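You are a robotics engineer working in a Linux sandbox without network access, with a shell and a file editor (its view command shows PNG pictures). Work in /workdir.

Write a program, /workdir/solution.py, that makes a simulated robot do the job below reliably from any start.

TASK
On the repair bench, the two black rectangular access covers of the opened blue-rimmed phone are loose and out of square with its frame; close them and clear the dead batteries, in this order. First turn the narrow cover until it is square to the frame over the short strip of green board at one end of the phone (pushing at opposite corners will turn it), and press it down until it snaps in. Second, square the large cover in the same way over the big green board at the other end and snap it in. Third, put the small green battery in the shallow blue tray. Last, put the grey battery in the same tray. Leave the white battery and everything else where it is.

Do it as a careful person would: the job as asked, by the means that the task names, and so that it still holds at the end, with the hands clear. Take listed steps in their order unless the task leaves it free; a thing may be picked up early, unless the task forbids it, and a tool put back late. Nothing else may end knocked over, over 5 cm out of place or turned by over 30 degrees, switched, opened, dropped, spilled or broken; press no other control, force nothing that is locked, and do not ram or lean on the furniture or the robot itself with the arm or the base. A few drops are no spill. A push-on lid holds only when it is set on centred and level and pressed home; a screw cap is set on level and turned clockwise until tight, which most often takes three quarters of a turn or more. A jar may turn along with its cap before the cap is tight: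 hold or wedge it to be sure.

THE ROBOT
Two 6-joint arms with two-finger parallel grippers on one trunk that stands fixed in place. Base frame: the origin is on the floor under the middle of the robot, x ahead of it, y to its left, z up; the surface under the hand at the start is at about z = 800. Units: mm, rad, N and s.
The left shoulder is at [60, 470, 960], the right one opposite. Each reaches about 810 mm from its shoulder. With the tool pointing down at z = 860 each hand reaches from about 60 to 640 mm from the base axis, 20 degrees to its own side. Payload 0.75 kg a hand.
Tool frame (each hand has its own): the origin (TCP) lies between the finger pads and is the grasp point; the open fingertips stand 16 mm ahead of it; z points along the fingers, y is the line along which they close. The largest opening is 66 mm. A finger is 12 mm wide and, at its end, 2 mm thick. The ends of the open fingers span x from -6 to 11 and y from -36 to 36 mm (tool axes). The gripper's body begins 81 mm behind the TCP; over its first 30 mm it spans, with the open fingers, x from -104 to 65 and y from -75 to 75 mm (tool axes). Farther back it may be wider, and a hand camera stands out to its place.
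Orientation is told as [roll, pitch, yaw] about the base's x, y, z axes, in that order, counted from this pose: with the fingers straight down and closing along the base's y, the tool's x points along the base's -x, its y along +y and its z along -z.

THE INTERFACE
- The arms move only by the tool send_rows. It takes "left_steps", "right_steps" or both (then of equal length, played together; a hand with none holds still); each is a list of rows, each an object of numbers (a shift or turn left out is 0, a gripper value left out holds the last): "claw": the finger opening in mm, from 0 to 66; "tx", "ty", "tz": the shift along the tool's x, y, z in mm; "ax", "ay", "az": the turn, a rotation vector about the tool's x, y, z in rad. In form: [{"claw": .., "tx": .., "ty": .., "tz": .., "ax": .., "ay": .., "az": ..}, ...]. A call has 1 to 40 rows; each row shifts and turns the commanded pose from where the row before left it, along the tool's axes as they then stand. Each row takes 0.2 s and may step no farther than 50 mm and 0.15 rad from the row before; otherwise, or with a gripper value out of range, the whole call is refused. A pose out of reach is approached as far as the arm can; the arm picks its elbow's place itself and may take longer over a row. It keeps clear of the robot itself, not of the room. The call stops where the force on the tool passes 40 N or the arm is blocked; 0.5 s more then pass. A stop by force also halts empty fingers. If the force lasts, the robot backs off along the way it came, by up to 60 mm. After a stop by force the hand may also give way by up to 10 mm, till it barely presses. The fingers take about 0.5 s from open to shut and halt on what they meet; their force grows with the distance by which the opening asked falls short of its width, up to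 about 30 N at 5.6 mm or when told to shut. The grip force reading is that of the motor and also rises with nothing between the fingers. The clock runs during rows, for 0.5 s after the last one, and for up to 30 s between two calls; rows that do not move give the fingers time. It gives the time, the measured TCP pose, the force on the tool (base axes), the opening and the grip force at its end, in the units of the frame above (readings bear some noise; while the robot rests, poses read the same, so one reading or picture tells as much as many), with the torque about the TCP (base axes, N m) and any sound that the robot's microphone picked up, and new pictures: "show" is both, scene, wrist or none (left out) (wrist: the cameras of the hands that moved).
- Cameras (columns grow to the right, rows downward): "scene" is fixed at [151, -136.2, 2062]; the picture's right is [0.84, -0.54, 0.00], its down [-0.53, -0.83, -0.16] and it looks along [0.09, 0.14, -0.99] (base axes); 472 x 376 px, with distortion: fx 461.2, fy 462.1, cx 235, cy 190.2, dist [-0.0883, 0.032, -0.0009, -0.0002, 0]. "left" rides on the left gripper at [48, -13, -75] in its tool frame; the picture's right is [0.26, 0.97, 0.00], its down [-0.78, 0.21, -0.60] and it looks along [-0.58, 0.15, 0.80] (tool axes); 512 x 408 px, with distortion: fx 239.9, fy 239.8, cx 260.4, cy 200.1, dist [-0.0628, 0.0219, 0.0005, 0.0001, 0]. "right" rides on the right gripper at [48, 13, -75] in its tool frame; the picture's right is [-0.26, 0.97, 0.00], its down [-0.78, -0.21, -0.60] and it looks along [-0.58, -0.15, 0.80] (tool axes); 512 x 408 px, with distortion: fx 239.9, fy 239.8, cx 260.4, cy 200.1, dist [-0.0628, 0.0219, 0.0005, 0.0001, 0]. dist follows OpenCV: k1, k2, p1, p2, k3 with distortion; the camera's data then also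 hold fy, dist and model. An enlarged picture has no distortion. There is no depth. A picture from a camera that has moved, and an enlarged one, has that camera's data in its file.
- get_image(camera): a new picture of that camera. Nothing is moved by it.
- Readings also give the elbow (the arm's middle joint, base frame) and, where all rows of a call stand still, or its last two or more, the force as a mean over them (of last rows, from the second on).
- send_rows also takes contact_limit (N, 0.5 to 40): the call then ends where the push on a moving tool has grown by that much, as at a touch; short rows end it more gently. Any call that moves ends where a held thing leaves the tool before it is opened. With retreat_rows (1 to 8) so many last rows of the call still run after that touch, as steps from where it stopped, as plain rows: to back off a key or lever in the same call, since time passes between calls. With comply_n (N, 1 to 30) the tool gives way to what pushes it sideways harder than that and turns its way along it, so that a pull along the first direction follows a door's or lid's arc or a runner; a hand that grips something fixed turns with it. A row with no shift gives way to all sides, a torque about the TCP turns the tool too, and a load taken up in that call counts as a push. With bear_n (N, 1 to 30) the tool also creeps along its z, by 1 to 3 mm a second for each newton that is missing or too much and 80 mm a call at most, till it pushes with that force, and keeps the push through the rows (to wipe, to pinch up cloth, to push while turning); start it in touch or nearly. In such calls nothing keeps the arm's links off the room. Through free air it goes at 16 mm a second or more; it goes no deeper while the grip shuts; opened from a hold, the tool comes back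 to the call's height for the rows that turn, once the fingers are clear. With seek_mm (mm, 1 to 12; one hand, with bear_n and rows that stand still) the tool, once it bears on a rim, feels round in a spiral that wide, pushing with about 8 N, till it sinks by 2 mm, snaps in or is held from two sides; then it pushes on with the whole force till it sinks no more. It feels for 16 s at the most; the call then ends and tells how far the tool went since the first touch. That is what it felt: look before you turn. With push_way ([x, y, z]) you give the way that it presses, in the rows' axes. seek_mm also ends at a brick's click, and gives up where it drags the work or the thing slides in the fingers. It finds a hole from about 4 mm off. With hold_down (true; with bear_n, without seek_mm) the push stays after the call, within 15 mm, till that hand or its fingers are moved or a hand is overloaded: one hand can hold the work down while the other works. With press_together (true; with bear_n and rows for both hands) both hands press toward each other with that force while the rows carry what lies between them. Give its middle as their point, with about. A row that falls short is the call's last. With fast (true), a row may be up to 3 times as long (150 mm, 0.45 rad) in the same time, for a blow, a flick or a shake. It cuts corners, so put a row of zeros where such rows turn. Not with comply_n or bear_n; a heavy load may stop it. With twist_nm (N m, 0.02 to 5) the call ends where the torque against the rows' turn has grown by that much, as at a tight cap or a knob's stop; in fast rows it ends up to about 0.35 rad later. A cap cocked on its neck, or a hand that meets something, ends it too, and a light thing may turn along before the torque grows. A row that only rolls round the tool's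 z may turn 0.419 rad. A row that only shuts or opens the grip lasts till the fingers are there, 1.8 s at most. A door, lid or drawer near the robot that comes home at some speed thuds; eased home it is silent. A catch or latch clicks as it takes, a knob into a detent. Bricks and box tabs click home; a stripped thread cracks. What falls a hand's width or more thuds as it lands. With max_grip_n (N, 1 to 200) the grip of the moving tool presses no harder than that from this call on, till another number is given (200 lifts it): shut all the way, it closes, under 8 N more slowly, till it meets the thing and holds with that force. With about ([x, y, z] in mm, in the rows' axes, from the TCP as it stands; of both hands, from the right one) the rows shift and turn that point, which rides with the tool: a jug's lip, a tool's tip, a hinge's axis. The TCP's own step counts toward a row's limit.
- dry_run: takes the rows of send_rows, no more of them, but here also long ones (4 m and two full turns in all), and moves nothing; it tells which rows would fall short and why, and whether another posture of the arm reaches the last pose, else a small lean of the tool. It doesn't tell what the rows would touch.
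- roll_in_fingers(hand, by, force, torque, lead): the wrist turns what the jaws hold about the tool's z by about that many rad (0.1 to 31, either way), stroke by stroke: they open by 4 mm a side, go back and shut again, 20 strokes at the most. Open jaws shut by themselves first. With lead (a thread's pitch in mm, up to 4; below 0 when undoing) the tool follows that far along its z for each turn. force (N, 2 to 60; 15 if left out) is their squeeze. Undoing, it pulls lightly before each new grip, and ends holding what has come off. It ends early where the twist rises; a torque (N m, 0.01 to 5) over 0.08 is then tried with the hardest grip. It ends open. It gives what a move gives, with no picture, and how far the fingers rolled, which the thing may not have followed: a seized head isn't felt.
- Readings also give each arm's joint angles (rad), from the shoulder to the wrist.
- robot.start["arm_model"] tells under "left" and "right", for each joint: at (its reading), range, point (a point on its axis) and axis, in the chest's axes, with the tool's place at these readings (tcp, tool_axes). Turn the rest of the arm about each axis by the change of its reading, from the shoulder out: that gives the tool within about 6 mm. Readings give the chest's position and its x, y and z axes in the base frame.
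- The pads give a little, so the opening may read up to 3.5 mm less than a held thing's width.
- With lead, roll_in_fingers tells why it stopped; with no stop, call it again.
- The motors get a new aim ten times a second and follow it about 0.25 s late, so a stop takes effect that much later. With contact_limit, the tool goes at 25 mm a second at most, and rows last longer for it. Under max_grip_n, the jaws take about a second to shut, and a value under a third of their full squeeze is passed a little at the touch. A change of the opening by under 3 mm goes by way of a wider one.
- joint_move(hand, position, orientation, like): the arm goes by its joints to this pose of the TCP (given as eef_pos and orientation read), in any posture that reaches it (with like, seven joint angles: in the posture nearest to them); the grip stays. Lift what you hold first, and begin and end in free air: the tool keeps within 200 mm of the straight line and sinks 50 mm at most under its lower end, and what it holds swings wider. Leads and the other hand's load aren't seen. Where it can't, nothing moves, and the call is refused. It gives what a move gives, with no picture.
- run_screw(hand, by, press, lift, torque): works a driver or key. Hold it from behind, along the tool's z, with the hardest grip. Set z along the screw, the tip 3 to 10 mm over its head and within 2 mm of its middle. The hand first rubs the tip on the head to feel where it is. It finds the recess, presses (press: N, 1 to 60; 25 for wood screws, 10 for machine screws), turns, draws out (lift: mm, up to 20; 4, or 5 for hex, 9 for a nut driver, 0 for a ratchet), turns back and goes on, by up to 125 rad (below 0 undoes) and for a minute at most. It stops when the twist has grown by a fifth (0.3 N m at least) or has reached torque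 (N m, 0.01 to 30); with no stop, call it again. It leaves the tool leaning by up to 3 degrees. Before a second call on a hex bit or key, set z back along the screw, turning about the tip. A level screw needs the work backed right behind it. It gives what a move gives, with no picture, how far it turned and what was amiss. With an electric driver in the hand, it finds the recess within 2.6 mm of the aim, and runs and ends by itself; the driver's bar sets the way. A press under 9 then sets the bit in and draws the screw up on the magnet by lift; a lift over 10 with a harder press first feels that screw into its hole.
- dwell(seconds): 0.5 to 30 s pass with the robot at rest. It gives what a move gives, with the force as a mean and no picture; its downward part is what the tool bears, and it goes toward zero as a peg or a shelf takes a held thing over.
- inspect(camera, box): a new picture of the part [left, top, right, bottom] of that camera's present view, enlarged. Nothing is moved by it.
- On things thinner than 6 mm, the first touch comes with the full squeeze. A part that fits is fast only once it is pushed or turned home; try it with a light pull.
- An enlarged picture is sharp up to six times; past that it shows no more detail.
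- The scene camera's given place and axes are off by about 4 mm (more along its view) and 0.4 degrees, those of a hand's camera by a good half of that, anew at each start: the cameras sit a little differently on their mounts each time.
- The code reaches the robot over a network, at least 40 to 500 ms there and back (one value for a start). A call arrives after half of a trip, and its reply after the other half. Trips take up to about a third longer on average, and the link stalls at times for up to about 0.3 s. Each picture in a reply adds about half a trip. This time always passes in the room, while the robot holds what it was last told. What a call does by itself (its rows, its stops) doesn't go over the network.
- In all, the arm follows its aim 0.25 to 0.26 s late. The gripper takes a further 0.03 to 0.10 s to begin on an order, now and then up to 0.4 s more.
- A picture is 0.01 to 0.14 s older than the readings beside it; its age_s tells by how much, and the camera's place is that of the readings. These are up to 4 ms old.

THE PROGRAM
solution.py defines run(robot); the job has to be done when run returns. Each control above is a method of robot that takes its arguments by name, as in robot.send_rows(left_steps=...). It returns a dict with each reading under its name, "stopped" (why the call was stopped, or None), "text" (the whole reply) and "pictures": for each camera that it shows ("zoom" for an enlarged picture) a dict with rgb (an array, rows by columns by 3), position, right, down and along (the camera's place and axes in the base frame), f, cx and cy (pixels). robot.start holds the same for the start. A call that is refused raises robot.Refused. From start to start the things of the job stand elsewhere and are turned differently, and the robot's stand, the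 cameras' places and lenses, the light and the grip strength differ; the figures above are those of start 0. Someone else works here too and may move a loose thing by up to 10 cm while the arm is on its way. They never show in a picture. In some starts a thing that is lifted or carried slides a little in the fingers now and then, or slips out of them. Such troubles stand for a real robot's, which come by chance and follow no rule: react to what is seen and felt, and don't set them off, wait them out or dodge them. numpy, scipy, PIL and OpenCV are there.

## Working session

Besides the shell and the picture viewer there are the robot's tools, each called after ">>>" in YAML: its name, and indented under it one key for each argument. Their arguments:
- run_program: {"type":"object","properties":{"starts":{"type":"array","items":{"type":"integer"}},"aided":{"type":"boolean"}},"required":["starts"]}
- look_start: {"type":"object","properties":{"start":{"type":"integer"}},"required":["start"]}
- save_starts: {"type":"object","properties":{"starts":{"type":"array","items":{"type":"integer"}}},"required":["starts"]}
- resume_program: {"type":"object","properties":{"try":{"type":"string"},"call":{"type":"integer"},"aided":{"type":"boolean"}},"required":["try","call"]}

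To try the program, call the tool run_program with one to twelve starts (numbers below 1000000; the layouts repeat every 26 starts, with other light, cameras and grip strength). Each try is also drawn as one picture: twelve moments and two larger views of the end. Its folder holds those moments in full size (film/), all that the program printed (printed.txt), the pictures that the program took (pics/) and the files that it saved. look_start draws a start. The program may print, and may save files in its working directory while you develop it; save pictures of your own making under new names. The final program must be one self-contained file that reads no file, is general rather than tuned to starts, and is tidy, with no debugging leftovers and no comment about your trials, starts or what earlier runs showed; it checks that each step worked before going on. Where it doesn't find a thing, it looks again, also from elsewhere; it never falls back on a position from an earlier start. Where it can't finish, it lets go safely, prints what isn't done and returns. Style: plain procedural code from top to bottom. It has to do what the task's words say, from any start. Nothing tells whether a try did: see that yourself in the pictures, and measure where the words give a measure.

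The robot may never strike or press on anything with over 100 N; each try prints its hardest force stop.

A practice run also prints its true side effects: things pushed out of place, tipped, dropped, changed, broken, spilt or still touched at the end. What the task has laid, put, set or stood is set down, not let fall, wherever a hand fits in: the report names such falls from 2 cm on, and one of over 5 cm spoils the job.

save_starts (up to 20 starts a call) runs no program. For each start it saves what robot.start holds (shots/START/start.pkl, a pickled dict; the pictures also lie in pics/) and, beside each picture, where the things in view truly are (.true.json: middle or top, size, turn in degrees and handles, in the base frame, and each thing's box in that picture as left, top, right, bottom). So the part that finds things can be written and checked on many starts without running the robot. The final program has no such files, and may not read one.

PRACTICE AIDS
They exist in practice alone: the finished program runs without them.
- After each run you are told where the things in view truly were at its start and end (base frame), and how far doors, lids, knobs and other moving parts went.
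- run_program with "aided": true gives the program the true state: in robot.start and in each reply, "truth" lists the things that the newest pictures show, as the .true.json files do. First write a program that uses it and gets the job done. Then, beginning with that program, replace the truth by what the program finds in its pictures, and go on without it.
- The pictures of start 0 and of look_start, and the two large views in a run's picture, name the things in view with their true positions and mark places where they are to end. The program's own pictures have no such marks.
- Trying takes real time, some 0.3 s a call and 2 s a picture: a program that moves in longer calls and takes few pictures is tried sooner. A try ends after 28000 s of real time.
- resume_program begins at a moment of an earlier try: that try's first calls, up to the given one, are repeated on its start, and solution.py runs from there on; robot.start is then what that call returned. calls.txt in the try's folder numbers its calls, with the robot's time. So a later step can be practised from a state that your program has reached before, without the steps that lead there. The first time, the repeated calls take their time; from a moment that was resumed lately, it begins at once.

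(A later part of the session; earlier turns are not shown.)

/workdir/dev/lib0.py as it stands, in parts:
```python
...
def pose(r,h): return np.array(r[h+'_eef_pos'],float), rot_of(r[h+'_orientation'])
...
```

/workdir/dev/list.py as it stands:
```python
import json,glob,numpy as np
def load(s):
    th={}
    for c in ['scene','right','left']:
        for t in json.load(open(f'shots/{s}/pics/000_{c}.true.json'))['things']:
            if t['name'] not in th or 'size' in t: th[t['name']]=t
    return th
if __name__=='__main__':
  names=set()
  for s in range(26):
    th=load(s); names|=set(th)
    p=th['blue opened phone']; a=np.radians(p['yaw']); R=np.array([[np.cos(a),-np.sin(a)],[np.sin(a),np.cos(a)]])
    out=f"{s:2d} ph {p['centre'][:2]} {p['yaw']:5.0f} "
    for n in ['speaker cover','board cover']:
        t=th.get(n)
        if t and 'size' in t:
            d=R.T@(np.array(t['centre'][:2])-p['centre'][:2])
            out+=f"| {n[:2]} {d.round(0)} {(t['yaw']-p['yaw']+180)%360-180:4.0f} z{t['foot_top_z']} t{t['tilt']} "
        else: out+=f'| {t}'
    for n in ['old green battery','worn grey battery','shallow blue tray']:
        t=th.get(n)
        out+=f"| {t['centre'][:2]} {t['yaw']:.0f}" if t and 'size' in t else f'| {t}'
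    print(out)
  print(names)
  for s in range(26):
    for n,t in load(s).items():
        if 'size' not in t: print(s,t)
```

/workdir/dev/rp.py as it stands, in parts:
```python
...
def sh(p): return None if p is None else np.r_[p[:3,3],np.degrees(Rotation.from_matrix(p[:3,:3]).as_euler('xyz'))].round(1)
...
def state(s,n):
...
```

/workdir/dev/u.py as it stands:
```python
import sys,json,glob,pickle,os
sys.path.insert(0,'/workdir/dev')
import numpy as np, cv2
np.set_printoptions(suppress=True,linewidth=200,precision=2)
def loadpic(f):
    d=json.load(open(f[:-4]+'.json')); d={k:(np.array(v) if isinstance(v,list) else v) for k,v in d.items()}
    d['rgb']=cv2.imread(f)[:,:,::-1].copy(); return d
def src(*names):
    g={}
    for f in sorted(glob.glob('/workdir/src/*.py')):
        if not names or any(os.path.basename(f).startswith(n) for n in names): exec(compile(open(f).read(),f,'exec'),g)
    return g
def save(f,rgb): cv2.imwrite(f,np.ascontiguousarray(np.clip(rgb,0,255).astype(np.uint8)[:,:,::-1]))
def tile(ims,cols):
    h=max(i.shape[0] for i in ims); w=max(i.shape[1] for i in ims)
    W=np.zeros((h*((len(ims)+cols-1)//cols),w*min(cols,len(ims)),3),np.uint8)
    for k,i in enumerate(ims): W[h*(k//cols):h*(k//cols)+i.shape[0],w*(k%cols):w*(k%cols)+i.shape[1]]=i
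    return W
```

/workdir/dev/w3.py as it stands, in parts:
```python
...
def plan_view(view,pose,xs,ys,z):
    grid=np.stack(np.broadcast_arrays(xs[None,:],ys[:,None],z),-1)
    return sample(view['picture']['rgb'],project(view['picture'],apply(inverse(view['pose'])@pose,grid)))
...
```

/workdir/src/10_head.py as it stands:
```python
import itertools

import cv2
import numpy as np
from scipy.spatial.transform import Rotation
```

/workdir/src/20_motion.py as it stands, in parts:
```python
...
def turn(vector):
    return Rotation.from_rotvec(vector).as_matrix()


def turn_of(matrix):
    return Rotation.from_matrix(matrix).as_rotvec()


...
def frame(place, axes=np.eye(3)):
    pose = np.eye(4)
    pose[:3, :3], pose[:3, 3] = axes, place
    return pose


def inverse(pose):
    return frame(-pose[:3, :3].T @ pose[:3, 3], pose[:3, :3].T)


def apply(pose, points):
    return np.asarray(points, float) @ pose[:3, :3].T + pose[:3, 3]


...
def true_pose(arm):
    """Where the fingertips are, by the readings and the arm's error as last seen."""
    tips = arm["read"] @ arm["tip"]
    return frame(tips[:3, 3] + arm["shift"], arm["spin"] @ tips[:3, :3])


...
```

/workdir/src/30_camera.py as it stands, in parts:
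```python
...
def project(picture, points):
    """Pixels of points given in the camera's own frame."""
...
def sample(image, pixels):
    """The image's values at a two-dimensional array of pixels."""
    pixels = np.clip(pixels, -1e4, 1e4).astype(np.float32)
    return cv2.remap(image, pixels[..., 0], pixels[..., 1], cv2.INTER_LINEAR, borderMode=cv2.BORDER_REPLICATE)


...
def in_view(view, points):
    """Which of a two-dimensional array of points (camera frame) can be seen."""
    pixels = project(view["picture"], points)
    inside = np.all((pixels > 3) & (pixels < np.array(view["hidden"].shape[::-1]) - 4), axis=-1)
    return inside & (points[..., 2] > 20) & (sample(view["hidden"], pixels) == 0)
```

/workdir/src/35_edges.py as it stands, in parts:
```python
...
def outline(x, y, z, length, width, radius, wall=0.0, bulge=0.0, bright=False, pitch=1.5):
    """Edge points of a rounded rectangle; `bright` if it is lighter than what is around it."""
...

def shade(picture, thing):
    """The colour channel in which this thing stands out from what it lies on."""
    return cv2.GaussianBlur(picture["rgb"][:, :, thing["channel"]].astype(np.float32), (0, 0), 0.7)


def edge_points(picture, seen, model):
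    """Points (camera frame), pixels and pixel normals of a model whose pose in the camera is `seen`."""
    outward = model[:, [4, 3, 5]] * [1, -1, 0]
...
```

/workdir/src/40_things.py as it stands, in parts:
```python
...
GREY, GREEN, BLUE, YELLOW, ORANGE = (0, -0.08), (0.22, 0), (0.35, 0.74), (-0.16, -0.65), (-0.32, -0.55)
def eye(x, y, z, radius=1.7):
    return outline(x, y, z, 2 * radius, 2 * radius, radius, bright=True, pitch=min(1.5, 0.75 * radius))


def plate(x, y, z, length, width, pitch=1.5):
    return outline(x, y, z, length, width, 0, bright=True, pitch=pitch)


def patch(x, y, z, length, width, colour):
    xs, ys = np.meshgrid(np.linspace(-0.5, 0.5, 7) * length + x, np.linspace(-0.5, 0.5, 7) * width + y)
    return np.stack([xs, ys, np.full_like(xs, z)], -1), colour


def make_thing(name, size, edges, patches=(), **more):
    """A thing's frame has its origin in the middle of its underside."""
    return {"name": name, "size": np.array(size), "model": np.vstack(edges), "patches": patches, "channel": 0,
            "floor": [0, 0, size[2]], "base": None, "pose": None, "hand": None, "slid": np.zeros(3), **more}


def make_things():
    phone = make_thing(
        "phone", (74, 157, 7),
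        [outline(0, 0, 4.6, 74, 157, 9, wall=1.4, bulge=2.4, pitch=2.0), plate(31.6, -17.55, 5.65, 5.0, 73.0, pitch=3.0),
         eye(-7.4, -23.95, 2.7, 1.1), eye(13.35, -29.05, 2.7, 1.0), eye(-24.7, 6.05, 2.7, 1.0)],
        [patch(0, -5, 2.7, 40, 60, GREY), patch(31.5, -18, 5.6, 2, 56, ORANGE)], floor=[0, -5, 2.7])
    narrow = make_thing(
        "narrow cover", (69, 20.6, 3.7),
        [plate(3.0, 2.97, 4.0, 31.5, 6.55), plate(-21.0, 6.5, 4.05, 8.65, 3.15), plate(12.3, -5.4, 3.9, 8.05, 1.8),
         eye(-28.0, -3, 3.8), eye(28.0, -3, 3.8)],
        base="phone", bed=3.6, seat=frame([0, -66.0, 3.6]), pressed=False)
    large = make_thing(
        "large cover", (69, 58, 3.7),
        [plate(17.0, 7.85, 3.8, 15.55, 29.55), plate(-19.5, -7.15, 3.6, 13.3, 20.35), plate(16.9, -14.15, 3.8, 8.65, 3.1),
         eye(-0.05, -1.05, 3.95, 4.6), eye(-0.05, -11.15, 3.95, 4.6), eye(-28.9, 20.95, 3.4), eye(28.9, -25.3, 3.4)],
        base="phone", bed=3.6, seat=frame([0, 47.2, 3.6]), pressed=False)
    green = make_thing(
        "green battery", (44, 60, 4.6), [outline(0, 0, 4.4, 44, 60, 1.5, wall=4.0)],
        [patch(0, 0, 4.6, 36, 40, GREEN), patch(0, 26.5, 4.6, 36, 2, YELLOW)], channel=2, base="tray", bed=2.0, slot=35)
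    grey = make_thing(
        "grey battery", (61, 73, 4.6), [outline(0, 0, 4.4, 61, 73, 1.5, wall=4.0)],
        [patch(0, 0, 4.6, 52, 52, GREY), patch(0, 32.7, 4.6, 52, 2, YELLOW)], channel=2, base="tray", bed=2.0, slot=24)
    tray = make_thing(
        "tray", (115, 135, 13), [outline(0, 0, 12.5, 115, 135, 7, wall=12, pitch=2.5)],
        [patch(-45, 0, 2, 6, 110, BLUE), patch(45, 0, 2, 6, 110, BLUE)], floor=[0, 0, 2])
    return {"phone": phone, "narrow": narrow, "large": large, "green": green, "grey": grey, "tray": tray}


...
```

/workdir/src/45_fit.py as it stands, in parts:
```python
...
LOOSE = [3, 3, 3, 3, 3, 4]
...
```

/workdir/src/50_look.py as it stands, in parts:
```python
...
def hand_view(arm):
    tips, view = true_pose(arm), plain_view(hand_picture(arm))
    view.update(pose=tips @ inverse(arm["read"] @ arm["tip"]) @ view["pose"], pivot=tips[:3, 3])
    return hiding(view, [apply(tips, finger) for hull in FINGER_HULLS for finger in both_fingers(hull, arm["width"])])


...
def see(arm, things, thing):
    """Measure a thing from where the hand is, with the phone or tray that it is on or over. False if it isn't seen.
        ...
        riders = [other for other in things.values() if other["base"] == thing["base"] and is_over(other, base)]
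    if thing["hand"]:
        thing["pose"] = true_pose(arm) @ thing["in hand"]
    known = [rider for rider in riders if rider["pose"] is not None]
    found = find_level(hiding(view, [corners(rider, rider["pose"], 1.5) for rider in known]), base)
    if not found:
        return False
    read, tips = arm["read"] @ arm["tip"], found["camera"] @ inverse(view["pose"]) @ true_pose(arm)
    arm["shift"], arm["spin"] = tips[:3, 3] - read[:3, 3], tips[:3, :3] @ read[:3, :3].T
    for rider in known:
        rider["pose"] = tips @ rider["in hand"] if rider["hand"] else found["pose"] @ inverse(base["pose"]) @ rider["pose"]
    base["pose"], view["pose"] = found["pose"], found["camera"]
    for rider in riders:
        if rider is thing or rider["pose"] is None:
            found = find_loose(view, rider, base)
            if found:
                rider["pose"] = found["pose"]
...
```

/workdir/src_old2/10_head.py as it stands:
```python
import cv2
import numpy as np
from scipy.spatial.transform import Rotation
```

View /workdir/runs/021_start208/film.png

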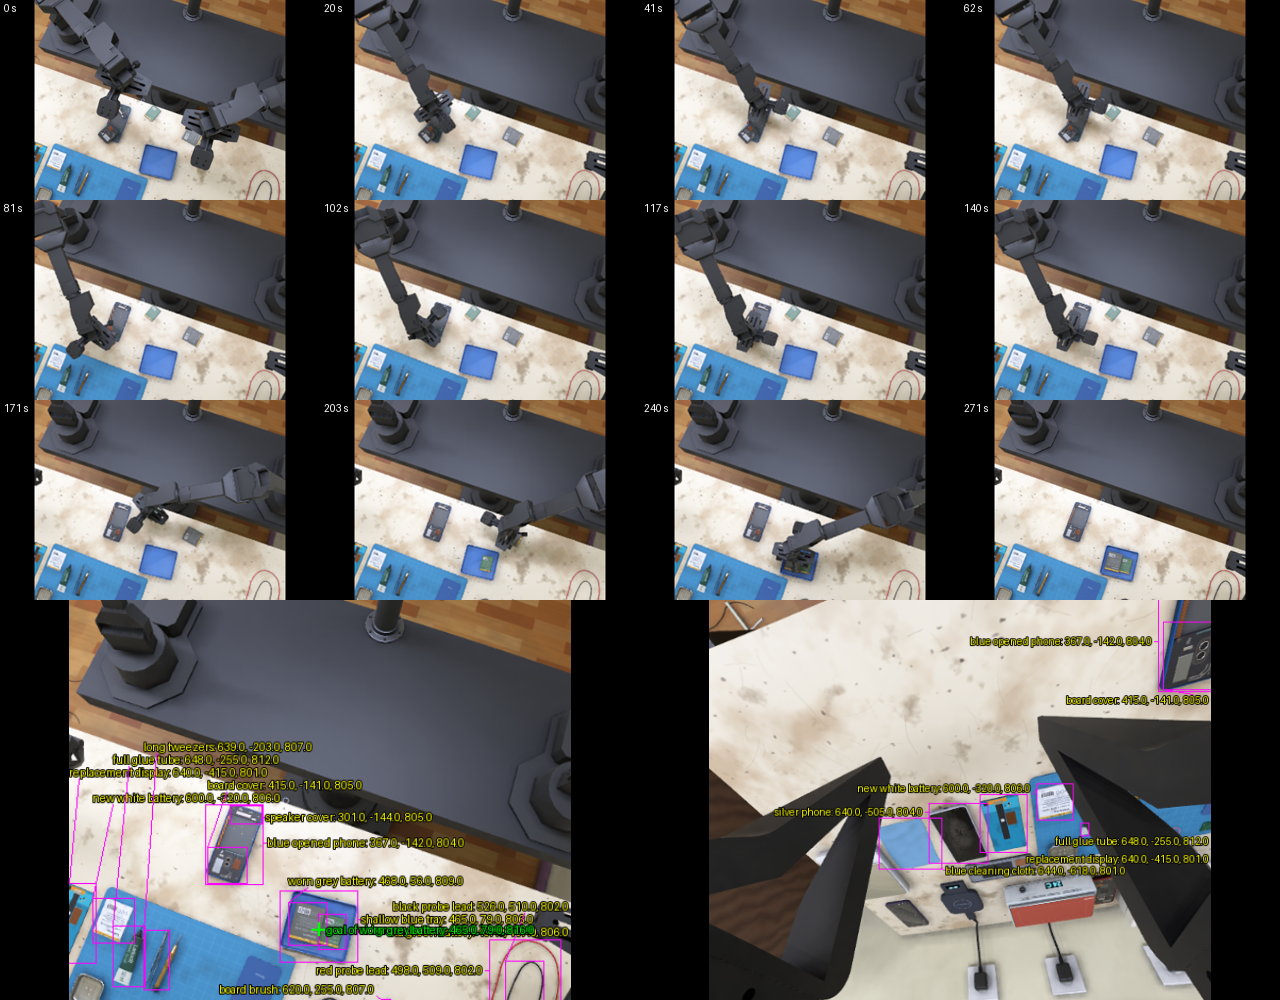

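```bash
cd /workdir && dev/lg 210 | cut -c1-150 | awk '/== green/{p=1} p' | head -90
```

```text
== green battery 67 t 120.3
 70 l z863.9 green 0.99/1.00/0.07 [324 128.3 800 0 -0 -165 ] err [3.6 0.5 -0.4] 
plan left [0 0 -90] [-35 -90] [434 503]
 72 l z847.6 green 0.99/1.00/0.03 [320.9 130.5 800 0 -0 -165.4] err [4.8 2.8 -0.5] 
 74 l z812.6 green 0.97/1.00/0.03 [321.2 131 800 0 0 -165 ] err [3.8 3.6 -0.2] 
 arrive x3 [0.4 1.1 0.2] z800.5
 STOP 81 stopped in row 9 (left hand): the held thing left the tool; the commanded pose is now the measured one
!! SETBACK 81 the left hand was stopped: stopped in row 9 (left hand): the held thing left the tool; the commanded pose is now the measured one
== green battery 85 t 156.0
 87 l z866.2 tray 0.93/0.70/0.08 green 0.93/1.00/0.05 rel [-15.2 -48 8 -0.5 -12.4 -89.8] base [460.2 118.3 -83.6] err [3.6 3.3 -0 ] 
plan left [0 0 90] [-35 -90] [485 504]
 89 l z863.1 tray 0.98/0.66/0.08 green 0.82/1.00/0.07 rel [-17.7 -46.7 8.3 -0.1 -9.7 -90.4] base [460.2 109.5 -83.3] err [5.2 1.7 0.9] 
 91 l z830.4 tray 0.95/0.59/0.04 green 0.78/1.00/0.06 rel [-17.4 -48.4 10.2 -3.4 -8.9 -90.4] base [460.7 111.1 -83.3] err [4.6 1.8 0.6] 
 arrive x4 [-1.1 -0.5 5.2] z810.7
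 width 0.0 44.000000000000014
!! SETBACK 97 the green battery is not in the fingers
== green battery 100 t 192.4
 102 l z863.6 tray 0.96/0.68/0.03 green 0.93/1.00/0.05 rel [-15.3 -42.8 6.8 3.2 6.2 -90.2] base [460.6 116.8 -83.5] err [4 2.1 -0.5] 
plan left [0 0 90] [-35 -90] [494 510]
 104 l z862.8 tray 0.98/0.85/0.04 green 0.80/1.00/0.07 rel [-23.7 -45 15.9 2.1 6 -89.8] base [462 110 -83.5] err [4.3 1 0.3] 
 106 l z835.7 tray 0.99/0.83/0.04 green 0.80/1.00/0.03 rel [-24 -45.8 14.1 1.2 2.3 -89.9] base [461.9 111.2 -83.5] err [4.7 1.3 0.2] 
 arrive x4 [-0.4 -0.1 3.5] z814.6
 width 0.0 44.000000000000014
!! SETBACK 112 the green battery is not in the fingers
== green battery 115 t 226.5
 117 l z862.7 tray 0.96/0.80/0.05 green 0.86/1.00/0.05 rel [-15.2 -43 7 5.4 5 -90.4] base [460.1 117.3 -83.5] err [3.7 2.4 -0.5] 
plan left [0 0 90] [-35 -90] [493 509]
 119 l z865.2 tray 0.94/0.75/0.03 green 0.78/1.00/0.06 rel [-24.3 -44.8 16.3 2.1 5.4 -89.8] base [462.3 109.7 -83.3] err [4 0.9 0.7] 
 121 l z834.6 tray 0.99/0.83/0.05 green 0.75/1.00/0.05 rel [-24.1 -45.5 13 0.6 5.9 -89.9] base [461.9 110.8 -83.4] err [4.9 1.3 0.2] 
 arrive x4 [0.9 0.1 4.9] z813.5
 width 0.0 44.000000000000014
!! SETBACK 127 the green battery is not in the fingers
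== green battery 130 t 263.3
 132 l z870.1 tray 0.96/0.81/0.07 green 0.82/1.00/0.06 rel [-15.2 -43.1 7.5 5.6 5.1 -90.3] base [460 116.9 -83.6] err [3.5 2.1 -0.5] 
plan left [0 0 90] [-35 -90] [494 510]
 134 l z865.6 tray 0.95/0.74/0.02 green 0.78/1.00/0.05 rel [-24.4 -44.7 16.3 2.2 5.3 -89.9] base [462.4 109.4 -83.3] err [3.6 0.8 0.6] 
 136 l z835.2 tray 0.99/0.83/0.04 green 0.83/1.00/0.03 rel [-24.1 -45.5 14.3 0.8 2 -89.9] base [461.5 111 -83.5] err [4.7 1.2 0.2] 
 arrive x4 [-1.1 0.1 2.9] z814.8
 width 0.0 44.000000000000014
!! SETBACK 142 the green battery is not in the fingers
== green battery 145 t 297.4
 147 l z860.2 tray 0.93/0.70/0.04 green 0.91/1.00/0.05 rel [-15.2 -42.7 6.3 3.5 6.2 -90.4] base [460 117.5 -83.5] err [3.7 2.4 -0.5] 
plan left [0 0 90] [-35 -90] [493 509]
 149 l z864.7 tray 0.97/0.79/0.04 green 0.83/1.00/0.07 rel [-23.8 -45 15.8 2 6 -89.8] base [462.2 109.9 -83.4] err [4.1 1 0.5] 
 151 l z833.8 tray 0.99/0.83/0.05 green 0.80/1.00/0.03 rel [-24.1 -45.9 13.9 1.2 2.2 -89.9] base [461.9 111.1 -83.4] err [4.8 1.3 0.1] 
 arrive x4 [-0.4 0 4.5] z814.4
 width 0.0 44.000000000000014
!! SETBACK 157 the green battery is not in the fingers
== green battery 160 t 330.9
 162 l z861.5 tray 0.96/0.67/0.06 green 0.91/1.00/0.05 rel [-15.3 -43 6.8 5.1 5.9 -90.4] base [460.3 116.8 -83.5] err [3.6 2 -0.7] 
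plan left [0 0 90] [-35 -90] [495 511]
 164 l z865.0 tray 0.96/0.73/0.03 green 0.84/1.00/0.05 rel [-24.1 -45.3 15.8 2 5.6 -89.8] base [462.7 109.6 -83.4] err [3.8 0.8 0.2] 
 166 l z834.5 tray 0.98/0.83/0.04 green 0.74/1.00/0.03 rel [-24 -45.4 13.1 1.1 6.2 -89.8] base [461.8 111 -83.5] err [4.6 1.2 0.2] 
 arrive x4 [-0 0.7 3.2] z813.6
 width 0.0 44.000000000000014
!! SETBACK 172 the green battery is not in the fingers
== green battery 175 t 364.6
 177 l z870.3 tray 0.94/0.66/0.03 green 0.99/1.00/0.06 rel [-15.5 -42 2 -0 0 -89.6] base [465.2 116.3 -84.1] err [3.2 1.6 -0.8] 
plan left [0 0 90] [-35 -90] [500 516]
== grey battery 177 t 369.0
 179 l z871.9 grey 0.99/1.00/0.06 [369.4 231 800 0 0 -92.6] err [2.8 1.4 0.2] 
plan left [0 0 90] [24 -90] [393 553]
 181 l z849.6 grey 0.98/1.00/0.07 [368.5 236.1 800 0 -0 -92.4] err [4.2 2.3 0.9] 
 183 l z818.9 grey 0.89/1.00/0.06 [369.7 237.1 800 -0 -0 -92.3] err [3.9 2.7 0.9] 
 arrive x4 [-0.9 -0.2 3.2] z800.5
 STOP 191 stopped in row 12 (left hand): the held thing left the tool; the commanded pose is now the measured one
!! SETBACK 191 the left hand was stopped: stopped in row 12 (left hand): the held thing left the tool; the commanded pose is now the measured one
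== grey battery 195 t 407.2
 197 l z868.7 (any tray 0.87/0.40/0.08) tray 0.78/0.41/0.07 grey 0.77/0.93/0.14 [400.9 206.2 811.8 3.5 -9.6 -110.9] err [4.2 2.2 -0 ] 
plan left [0 0 90] [24 -90] [433 549]
 199 l z866.6 grey 0.80/1.00/0.04 [402 208.7 800 0 0 -109.9] err [-2.7 2.3 1.5] 
 201 l z823.1 (any grey 0.76/1.00/0.03) grey 0.77/1.00/0.03 [399.5 208.8 800 0 0 -110.1] err [-0.8 2.6 2.5] 
 arrive x4 [2.9 0.6 7.8] z800.5
 width 0.4 61.000000000000014
!! SETBACK 207 the grey battery is not in the fingers
== grey battery 210 t 441.1
 212 l z877.1 grey 0.97/1.00/0.08 [399.9 211.7 800 -0 -0 -109.4] err [-0.1 2.5 1.7] 
plan left [0 0 90] [24 -90] [421 542]
 214 l z848.7 grey 0.95/1.00/0.04 [399.1 212.9 800 -0 -0 -109.6] err [-4.6 3.1 0.5] 
 216 l z802.8 grey 0.90/1.00/0.03 [400.3 213.2 800 -0 -0 -109.8] err [-26.5 4.3 -0.6] 
 arrive x4 [1.1 -0.7 16.1] z800.5
 width 0.0 61.000000000000014
!! SETBACK 222 the grey battery is not in the fingers
== grey battery 225 t 473.2
 227 l z740.4 (any grey 0.83/0.34/0.25) grey 0.83/0.34/0.25 [273.9 162.1 800 -0 -0 -32.7] err [-158.3 4.5 -0.5] 
plan right [0 34.4 -90 ] [24 90] [550 645]
slide tray [-22.62 -32.99 -0 ]
 231 l z901.5 (any tray -) tray - [463.2 117.9 800 -0 0 -84.5] err [-158.3 4.5 -0.5] NOT SEEN
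!! SETBACK 231 lost sight of the tray
== grey battery 231 t 489.7
```

```bash
cd /workdir && python3 dev/rp.py 210:102 210:106 210:183 210:197 210:201 210:216 2>&1 | tail -1; python3 -c "
import cv2; im=cv2.imread('/workdir/dev/m.png'); cv2.imwrite('/workdir/dev/m.png',cv2.resize(im,None,fx=0.85,fy=0.85,interpolation=cv2.INTER_AREA))"
```

```text
210:216 True
```

View /workdir/dev/m.png

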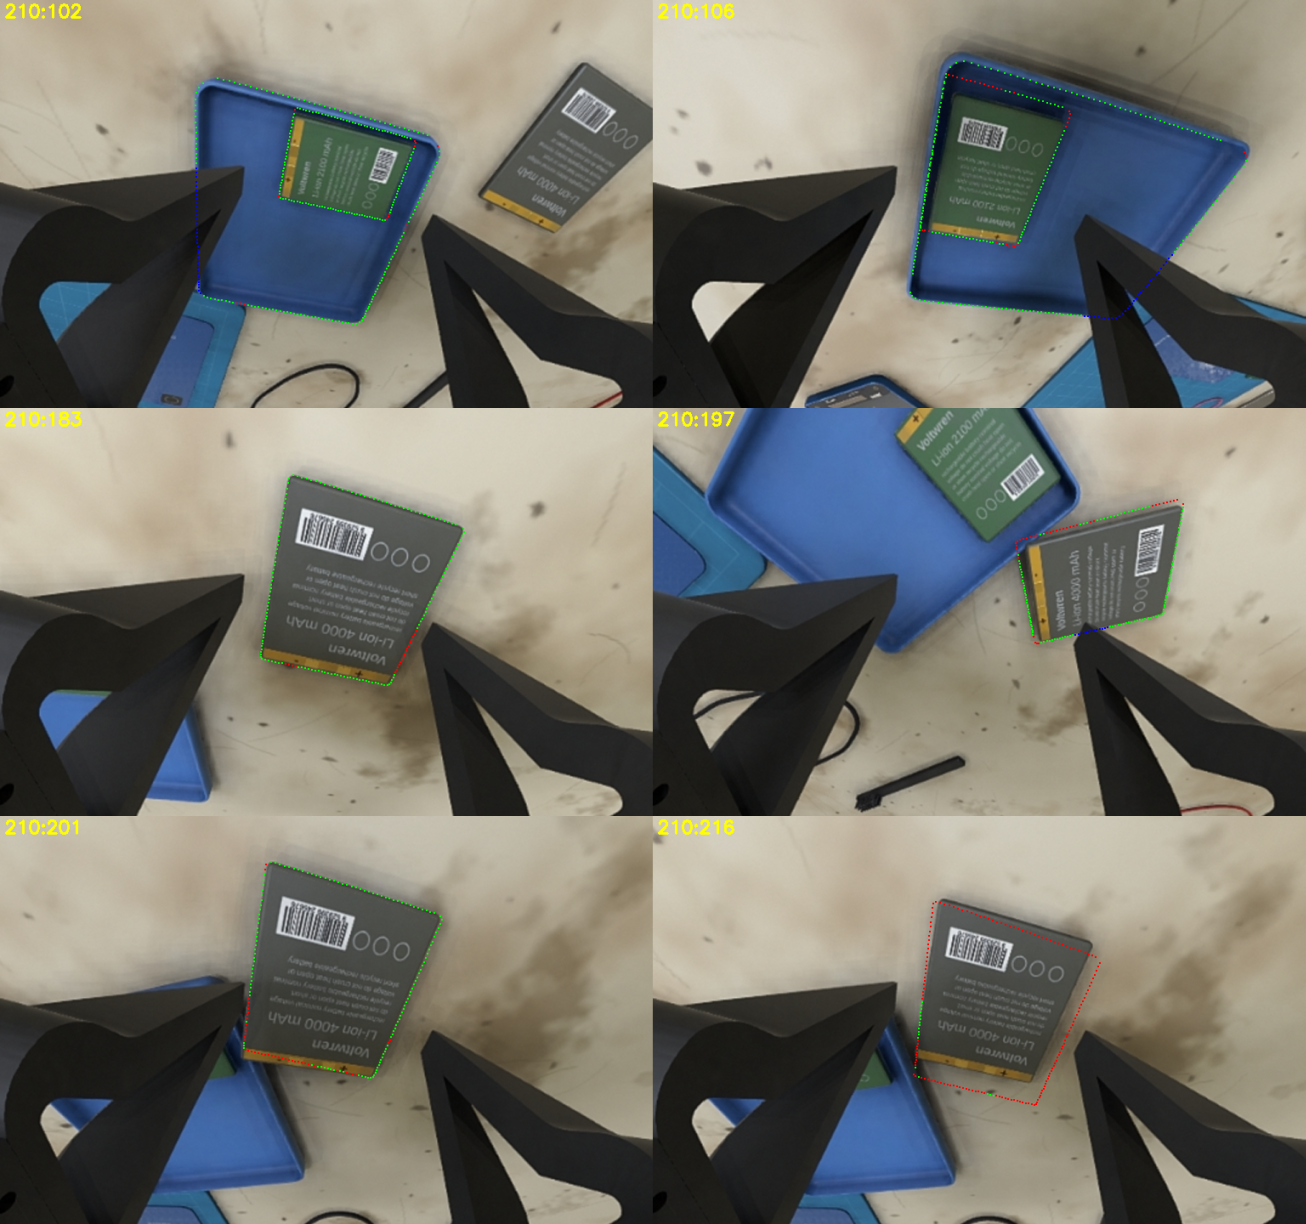

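```bash
cd /workdir && cat > dev/t1.py <<'E'
from rp import *
for n in (106,166,177,183,197,201,216):
    arm,T,t=state('210',n); print(n,np.abs(arm['spin']@arm['spin'].T-np.eye(3)).max())
E
python3 dev/t1.py; cat dev/k2.py; cat dev/w1.py | head -20; cat dev/w3.py
```

```text
106 1.127098414599459e-11
166 5.99124847111554e-06
177 1.797385007118457e-05
183 0.0004853912518758552
197 0.0014568909173007238
201 0.013187356429293029
216 0.42470802443011757
from w1 import *
class R: pass
r=R(); r.start=pickle.load(open('shots/0/start.pkl','rb')); A=[make_arm(r,s) for s in ('left','right')]
print(A[0]['range'],A[0]['wrist'],A[0]['shoulder'],A[0]['at'])
def best(poses_list,yaws,lean):
    o=[]
    for a in A:
        for y in yaws:
            for l in {lean,-lean}:
              for poses in poses_list:
                g=pointing_down([0,0,0.5],y,l); s=max(stretch(a,reading_for(a,p@g)) for p in poses)
                if s<602 and not all(posture(a,p@g) is not None for p in poses): s+=1000
                o.append((round(s),a['side'][0]))
    return min(o)
for s in range(26):
    T=truth_things(s); P=T['phone']['pose']; o=f'{s:2d}'
    for k in ('narrow','large'):
        o+=f' | {k[:3]} '+' '.join('%d%s'%best([[T[k]['pose'],P@T[k]['seat']]],(0,np.pi),l) for l in (0,0.15,0.3))
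    for k,y in (('green',35),('grey',24)):
        L=[[T[k]['pose'],T['tray']['pose']@frame([0,sy*y,2],about_z(f*np.pi/2))] for sy in (1,-1) for f in (1,-1)]
        o+=f' | {k} '+' '.join('%d%s'%best(L,(np.pi/2,-np.pi/2),l) for l in (0,0.25,0.5))
        if k=='green': o+=' / %d%s'%best(L,(0,np.pi),0.5)
    print(o)
from u import *
import time
globals().update(src('1','2','3','4'))
from list import load
KEY={'phone':'blue opened phone','narrow':'speaker cover','large':'board cover','green':'old green battery','grey':'worn grey battery','tray':'shallow blue tray'}
def truth_things(s):
    T=make_things(); th=load(s)
    for k,n in KEY.items():
        t=th[n]; T[k]['pose']=frame(t['centre'][:2]+[t['foot_top_z'][0]],about_z(np.radians(t['yaw'])))
    return T
def chroma(view,thing,seen):
    o=[]
    for points,colour in thing['patches']:
        points=apply(seen,points); rgb=np.log(sample(view["picture"]["rgb"], project(view["picture"], points))[in_view(view, points)] + 5.0)
        o+=list(np.median(rgb[:,1:]-rgb[:,:1],axis=0)) if len(rgb)>12 else [np.nan]*2
    return o
if __name__=='__main__':
  C={}
  for s in range(26):
    st=pickle.load(open(f'shots/{s}/start.pkl','rb')); T=truth_things(s)
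from rp import *
def plan_view(view,pose,xs,ys,z):
    grid=np.stack(np.broadcast_arrays(xs[None,:],ys[:,None],z),-1)
    return sample(view['picture']['rgb'],project(view['picture'],apply(inverse(view['pose'])@pose,grid)))
if __name__=='__main__':
  ims=[]
  for a,z in (('104:9',5.6),('106:5',5.6),('104:35',2),('106:5',2),('106:76',2),('106:59',5.6)):
    s,n=a.split(':'); arm,T,t=state(s,int(n)); ok=see(arm,T,t); v=hand_view(arm); P=T['phone']['pose']
    X=np.arange(-42,42,0.3); Y=np.arange(83,-83,-0.3)
    im=plan_view(v,P,X,Y,z); im=(255*(im/255.)**0.7).astype(np.uint8)
    for x in range(-40,41,10):
        c=int((x-X[0])/0.3); im[:8,c]=(255,0,0); cv2.putText(im,str(x),(c,18),0,0.3,(255,0,0))
    for y in range(-80,81,10):
        r=int((Y[0]-y)/0.3); im[r,:8]=(255,0,0); cv2.putText(im,str(y),(8,r+3),0,0.3,(255,0,0))
    ims.append(im)
    from w1 import chroma
    print(a,np.array(chroma(v,T['phone'],inverse(v['pose'])@P)))
  save('dev/m.png',tile(ims,6))
```

```bash
cd /workdir && python3 - <<'E'
def sub(f,a,b):
    s=open(f).read(); assert s.count(a)==1,(f,a,s.count(a)); open(f,'w').write(s.replace(a,b))
sub('src/20_motion.py','''def inverse(pose):
    return frame(-pose[:3, :3].T @ pose[:3, 3], pose[:3, :3].T)


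''','')
sub('src/10_head.py','from scipy','from numpy.linalg import inv as inverse\nfrom scipy')
sub('src/50_look.py','tips[:3, :3] @ read[:3, :3].T','turn(turn_of(tips[:3, :3] @ read[:3, :3].T))')
E
cat > dev/w9.py <<'E'
from w3 import *
ims=[]
for a,key,z in (('208:81','green',4.6),('210:74','green',4.6),('208:102','grey',4.6),('210:181','grey',4.6),('210:102','tray',12.5)):
    s,n=a.split(':'); arm,T,t=state(s,int(n)); ok=see(arm,T,t); v=hand_view(arm); P=T[key]['pose']; h=T[key]['size'][:2]/2+4; k=0.15 if key!='tray' else 0.28
    X=np.arange(-h[0],h[0],k); Y=np.arange(h[1],-h[1],-k)
    im=plan_view(v,P,X,Y,z); im=(255*(im/255.)**0.7).astype(np.uint8)
    for x in range(-60,61,10):
        c=int((x-X[0])/k)
        if 0<=c<len(X): im[:8,c]=(255,0,0); cv2.putText(im,str(x),(c,18),0,0.3,(255,0,0))
    for y in range(-60,61,10):
        r=int((Y[0]-y)/k)
        if 0<=r<len(Y): im[r,:8]=(255,0,0); cv2.putText(im,str(y),(8,r+3),0,0.3,(255,0,0))
    ims.append(im)
H=max(i.shape[0] for i in ims)
save('dev/m.png',np.hstack([np.pad(i,((0,H-i.shape[0]),(0,4),(0,0))) for i in ims]))
E
python3 dev/w9.py
```

```text
(no output)
```

View /workdir/dev/m.png

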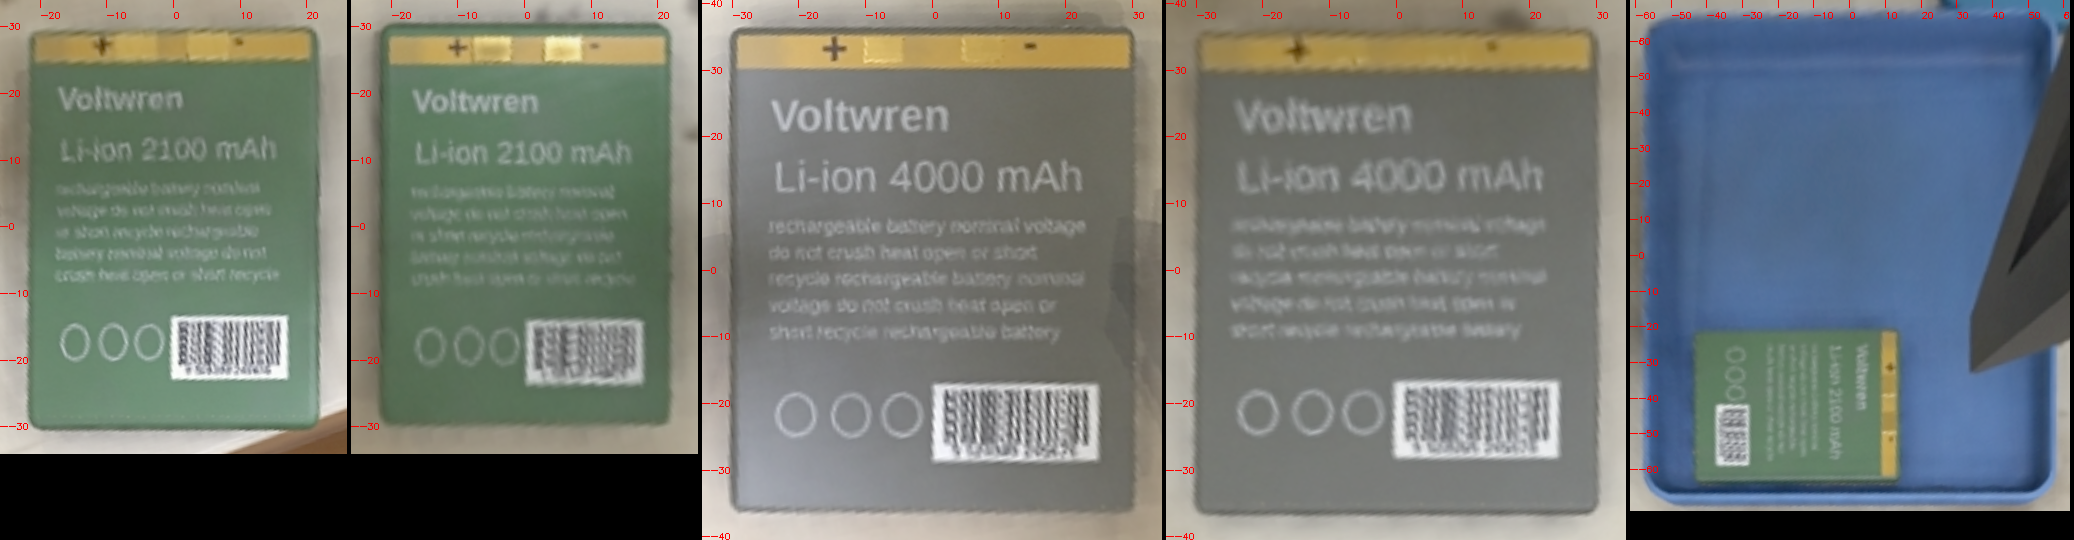

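```bash
cd /workdir && python3 - <<'E'
def sub(f,a,b):
    s=open(f).read(); assert s.count(a)==1,(f,a,s.count(a)); open(f,'w').write(s.replace(a,b))
sub('src/35_edges.py','''def shade(picture, thing):
    """The colour channel in which this thing stands out from what it lies on."""
    return cv2.GaussianBlur(picture["rgb"][:, :, thing["channel"]].astype(np.float32), (0, 0), 0.7)
''','''def shade(picture, thing):
    """A grey picture in which this thing stands out from what it lies on, with the tray's shadows taken out."""
    red, green, blue = cv2.split(cv2.GaussianBlur(picture["rgb"].astype(np.float32), (0, 0), 0.7))
    if thing["base"] != "tray":
        return red
    return blue + (220 - blue) * np.clip(np.log((blue + 8) / (np.maximum(red, green) + 8)) / 0.35 - 0.25, 0, 1)
''')
sub('src/40_things.py','''"patches": patches, "channel": 0,
            "floor": [0, 0, size[2]], "base": None, "pose": None, "hand": None, "slid": np.zeros(3), **more}
''','''"patches": patches, "grip": 0.0,
            "floor": [0, 0, size[2]], "base": None, "pose": None, "hand": None, "slid": np.zeros(3), **more}


def make_battery(name, width, length, colour, **more):
    edges = [outline(0, 0, 4.4, width, length, 1.5, wall=4.0), plate(0.197 * width, -0.308 * length, 4.6, 0.4 * width, 0.158 * length)]
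    patches = [patch(0, 0, 4.6, 0.8 * width, 0.6 * length, colour), patch(0, 0.445 * length, 4.6, 0.8 * width, 2, YELLOW)]
    return make_thing(name, (width, length, 4.6), edges, patches, base="tray", bed=3.7, **more)
''')
s=open('src/40_things.py').read()
a=s.index('    green = make_thing('); b=s.index('    tray = make_thing(')
s=s[:a]+'''    green = make_battery("green battery", 44, 60, GREEN, slots=[(38.5, 1), (38.5, -1)])
    grey = make_battery("grey battery", 61, 73, GREY, slots=[(23.5, 0), (23.5, 2), (22, 1), (22, -1)], grip=np.pi / 2)
'''+s[b:]
s=s.replace('floor=[0, 0, 2])','floor=[0, 0, 3.7])')
open('src/40_things.py','w').write(s)
E
cat > dev/w10.py <<'E'
from rp import *
# battery views: residuals
g=see.__globals__; old=g['best_fit']; L=[]
def bf(view,thing,guesses,doubt,cd,re):
    r=old(view,thing,guesses,doubt,cd,re)
    if r: L.append((thing['name'][:5]+('*' if doubt is LOOSE else ''),'%.2f'%r['match'])+((sh(r['pose'])[2:5],) if doubt is LOOSE else ()))
    return r
g['best_fit']=bf
for a in sys.argv[1:]:
    s,n=a.split(':'); arm,T,t=state(s,int(n)); arm['spin']=turn(turn_of(arm['spin'])); L.clear(); ok=see(arm,T,t)
    print(a,ok,'z%.1f'%true_pose(arm)[2,3],np.r_[arm['shift'][2],np.degrees(turn_of(arm['spin']))[:2]].round(1),L,sh(inverse(T['tray']['pose'])@t['pose']))
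E
python3 dev/w10.py 208:{76,79,81,90,92,96,98,100,102,111,113,122,128,130,132,136} 210:{70,72,74,87,89,91,102,104,106,177,179,181,183,197} | sed 's/array//g; s/  */ /g'
```

```text
208:76 True z865.9 [0.6 1.5 0.5] [('green', '0.97')] [-184.9 -72.6 0. -0. -0. -114.8]
208:79 True z843.3 [-1.4 0.8 -0.8] [('green', '0.98')] [-192.4 -72.4 0. -0. -0. -115. ]
208:81 True z811.4 [-1.8 2.1 -1.5] [('green', '0.99')] [-191.7 -71.2 0. -0. -0. -114.8]
208:90 True z824.4 [-2.6 3.6 -1.3] [('tray', '0.96'), ('green*', '0.99', ([824.2, -0.1, -0.2])), ('green', '0.81')] [ -0. 34.4 22.9 0.3 1.8 -90.6]
208:92 True z804.1 [-2.5 3.2 -1.2] [('tray', '0.93'), ('green*', '0.99', ([804. , 1.2, -0.4])), ('green', '0.78')] [ -1.9 35.4 3.3 -0.5 -0.5 -90.3]
208:96 True z855.5 [-3.2 3.1 -0.8] [('tray', '0.97'), ('green*', '1.00', ([803.7, 0.1, -0.5])), ('green', '1.00')] [ -0.5 26.4 3.7 0. -0. -88.7]
208:98 True z858.7 [-2.7 2.7 -1. ] [('grey ', '1.00')] [-133. 109.1 -0. 0. -0. -14.6]
208:100 True z847.2 [-0.1 2.5 -1.3] [('grey ', '1.00')] [-133.9 111.8 -0. 0. 0. -14.9]
208:102 True z815.6 [ 0.6 2.3 -1.5] [('grey ', '1.00')] [-133.1 112.3 -0. 0. 0. -14.6]
208:111 True z821.3 [-0.9 0.9 -1.4] [('tray', '0.93'), ('grey *', '0.94', ([820.1, -1.4, -1.5])), ('grey ', '0.68')] [ -5.6 -28.8 18.3 -0.6 -1.3 -89.9]
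208:113 True z819.0 [-1. 0.9 -1.1] [('tray', '0.97'), ('grey *', '0.90', ([817.8, -1.5, -0. ]))] [ 0.4 -23.3 17.8 -1.5 -0. -89.2]
208:122 True z809.8 [-0.3 1.1 -0.9] [('tray', '0.91'), ('grey *', '0.78', ([808.9, 2.2, 1. ]))] [ 1.1 -22.6 8.9 2.2 1. -89.5]
208:128 True z852.5 [-1.1 2.7 -1.2] [('tray', '0.93'), ('grey *', '0.82', ([808.5, -0.2, 2.5]))] [ -0.2 -20.9 8.5 -0.2 2.5 -90.4]
208:130 True z849.2 [-1. 1.2 0.1] [('tray', '0.84'), ('grey *', '0.81', ([808.2, -0.4, 4. ]))] [ 2.1 -22.5 8.2 -0.4 4. -90.6]
208:132 True z822.5 [-0.4 1.4 -0.6] [('tray', '0.93'), ('grey *', '0.78', ([807.8, 0.5, 3.7])), ('grey *', '0.75', ([804.1, -0.6, 4.1]))] [ 1.7 -22.9 7.8 0.5 3.7 -89.8]
208:136 True z853.3 [-1.5 3. -0.9] [('tray', '0.93'), ('grey *', '0.77', ([807.5, -0.1, 2.9]))] [ 0.2 -21.3 7.5 -0.1 2.9 -90.2]
210:70 True z863.7 [ 3.5 0.6 -0.5] [('green', '0.99')] [ -13.4 -134.8 -0. 0. -0. -82.7]
210:72 True z847.1 [ 4.4 2.7 -0.6] [('green', '0.99')] [ -15.5 -137.6 -0. 0. -0. -82.9]
210:74 True z812.2 [ 3.4 3.6 -0.3] [('green', '0.98')] [ -16.1 -137.3 -0. 0. 0. -82.6]
210:87 True z866.2 [ 3.6 3.3 -0. ] [('tray', '0.93'), ('green*', '0.99', ([809.8, -0.9, -13.7]))] [-15.1 -48.5 9.8 -0.9 -13.7 -89.7]
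210:89 True z863.1 [5.2 1.7 0.9] [('tray', '0.98'), ('green*', '0.99', ([812.2, 0.6, -14.6]))] [-18.4 -48.2 12.2 0.6 -14.6 -90.4]
210:91 True z830.4 [4.6 1.8 0.6] [('tray', '0.95'), ('green*', '0.98', ([810.1, 1. , -14.3]))] [-17.3 -48.6 10.1 1. -14.3 -90.3]
210:102 True z863.6 [ 4. 2.1 -0.5] [('tray', '0.96'), ('green*', '1.00', ([805. , 0.4, -0. ])), ('green', '1.00')] [-15.4 -40.1 3.7 -0. 0. -89.9]
210:104 True z862.8 [4.3 1. 0.3] [('tray', '0.98'), ('green*', '0.92', ([807.5, 0.3, 0.1]))] [-18.4 -41.5 7.5 0.3 0.1 -89.8]
210:106 True z835.7 [4.7 1.3 0.2] [('tray', '0.99'), ('green*', '0.97', ([806.9, 0.2, -0.2])), ('green', '0.72')] [-17.7 -41. 3.7 -0. 0. -89.3]
210:177 True z870.3 [ 3.1 1.6 -0.8] [('tray', '0.93'), ('green*', '1.00', ([804.5, 0.7, -0.4])), ('green', '0.99')] [-15.3 -42. 3.7 -0. 0. -89.3]
210:179 True z871.3 [ 2.2 1.4 -0. ] [('grey ', '1.00')] [-124.1 -83.1 -0. 0. 0. -8.5]
210:181 True z849.2 [3.9 2.5 0.7] [('grey ', '0.98')] [-129.3 -83.6 -0. 0. -0. -8.3]
210:183 True z818.7 [3.7 2.7 0.8] [('grey ', '0.91')] [-130. -82.5 -0. 0. 0. -8.2]
210:197 True z868.8 [ 4.3 2.2 -0. ] [('tray', '0.78'), ('tray', '0.87'), ('grey *', '0.70', ([812.1, -3.4, 9.5]))] [-93.6 -53.6 12.1 -3.4 9.5 153.6]
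```

```bash
cd /workdir && python3 - <<'E'
import sys; sys.path.insert(0,'dev')
from list import load
th=load(0)
for k in ('shallow blue tray','old green battery','worn grey battery'): print(th[k])
E
cat > dev/w11.py <<'E'
from rp import *
ims=[]
for a in sys.argv[1:]:
    s,n=a.split(':'); arm,T,t=state(s,int(n)); arm['spin']=turn(turn_of(arm['spin'])); ok=see(arm,T,t); v=hand_view(arm); P=T['tray']['pose']
    print(a,'camera in tray',(inverse(P)@v['pose'])[:3,3])
    # unroll the rim: columns along the outline, rows across it
    m=outline(0,0,12.5,115,135,7,pitch=0.6); out=m[:,[4,3,5]]*[1,-1,0]; d=np.arange(6,-10,-0.16)
    pts=m[None,:,:3]+d[:,None,None]*out[None]
    q=apply(inverse(v['pose'])@P,pts); im=sample(v['picture']['rgb'],project(v['picture'],q)); im[~in_view(v,q)]=0
    im=(255*(im/255.)**0.7).astype(np.uint8); im[37,::4]=(255,0,0); ims.append(np.pad(im,((0,3),(0,0),(0,0))))
save('dev/m.png',cv2.resize(np.vstack(ims),None,fx=1.6,fy=1))
E
python3 dev/w11.py 208:96 208:130 210:102 210:104 210:106 210:177 208:111
```

```text
{'name': 'shallow blue tray', 'centre': [463.0, 74.0, 806.0], 'size': [115.0, 135.0, 13.0], 'yaw': -174.0, 'tilt': 0, 'foot_top_z': [800.0, 813.0], 'box': [120, 107, 220, 188]}
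{'name': 'old green battery', 'centre': [284.0, -15.0, 802.0], 'size': [44.0, 60.0, 5.0], 'yaw': -110.0, 'tilt': 0, 'foot_top_z': [800.0, 805.0], 'box': [70, -10, 123, 28]}
{'name': 'worn grey battery', 'centre': [320.0, 174.0, 802.0], 'size': [61.0, 73.0, 5.0], 'yaw': -10.0, 'tilt': 0, 'foot_top_z': [800.0, 805.0], 'box': [226, 30, 297, 102]}
208:96 camera in tray [-47.15  14.67 142.38]
208:130 camera in tray [ 20.06  -6.4  145.27]
210:102 camera in tray [  3.38 -99.82 157.97]
210:104 camera in tray [-75.36 -68.26 151.29]
210:106 camera in tray [-72.3  -71.46 126.53]
210:177 camera in tray [  -4.09 -102.26  163.89]
208:111 camera in tray [ 15.62 -15.35 117.56]
```

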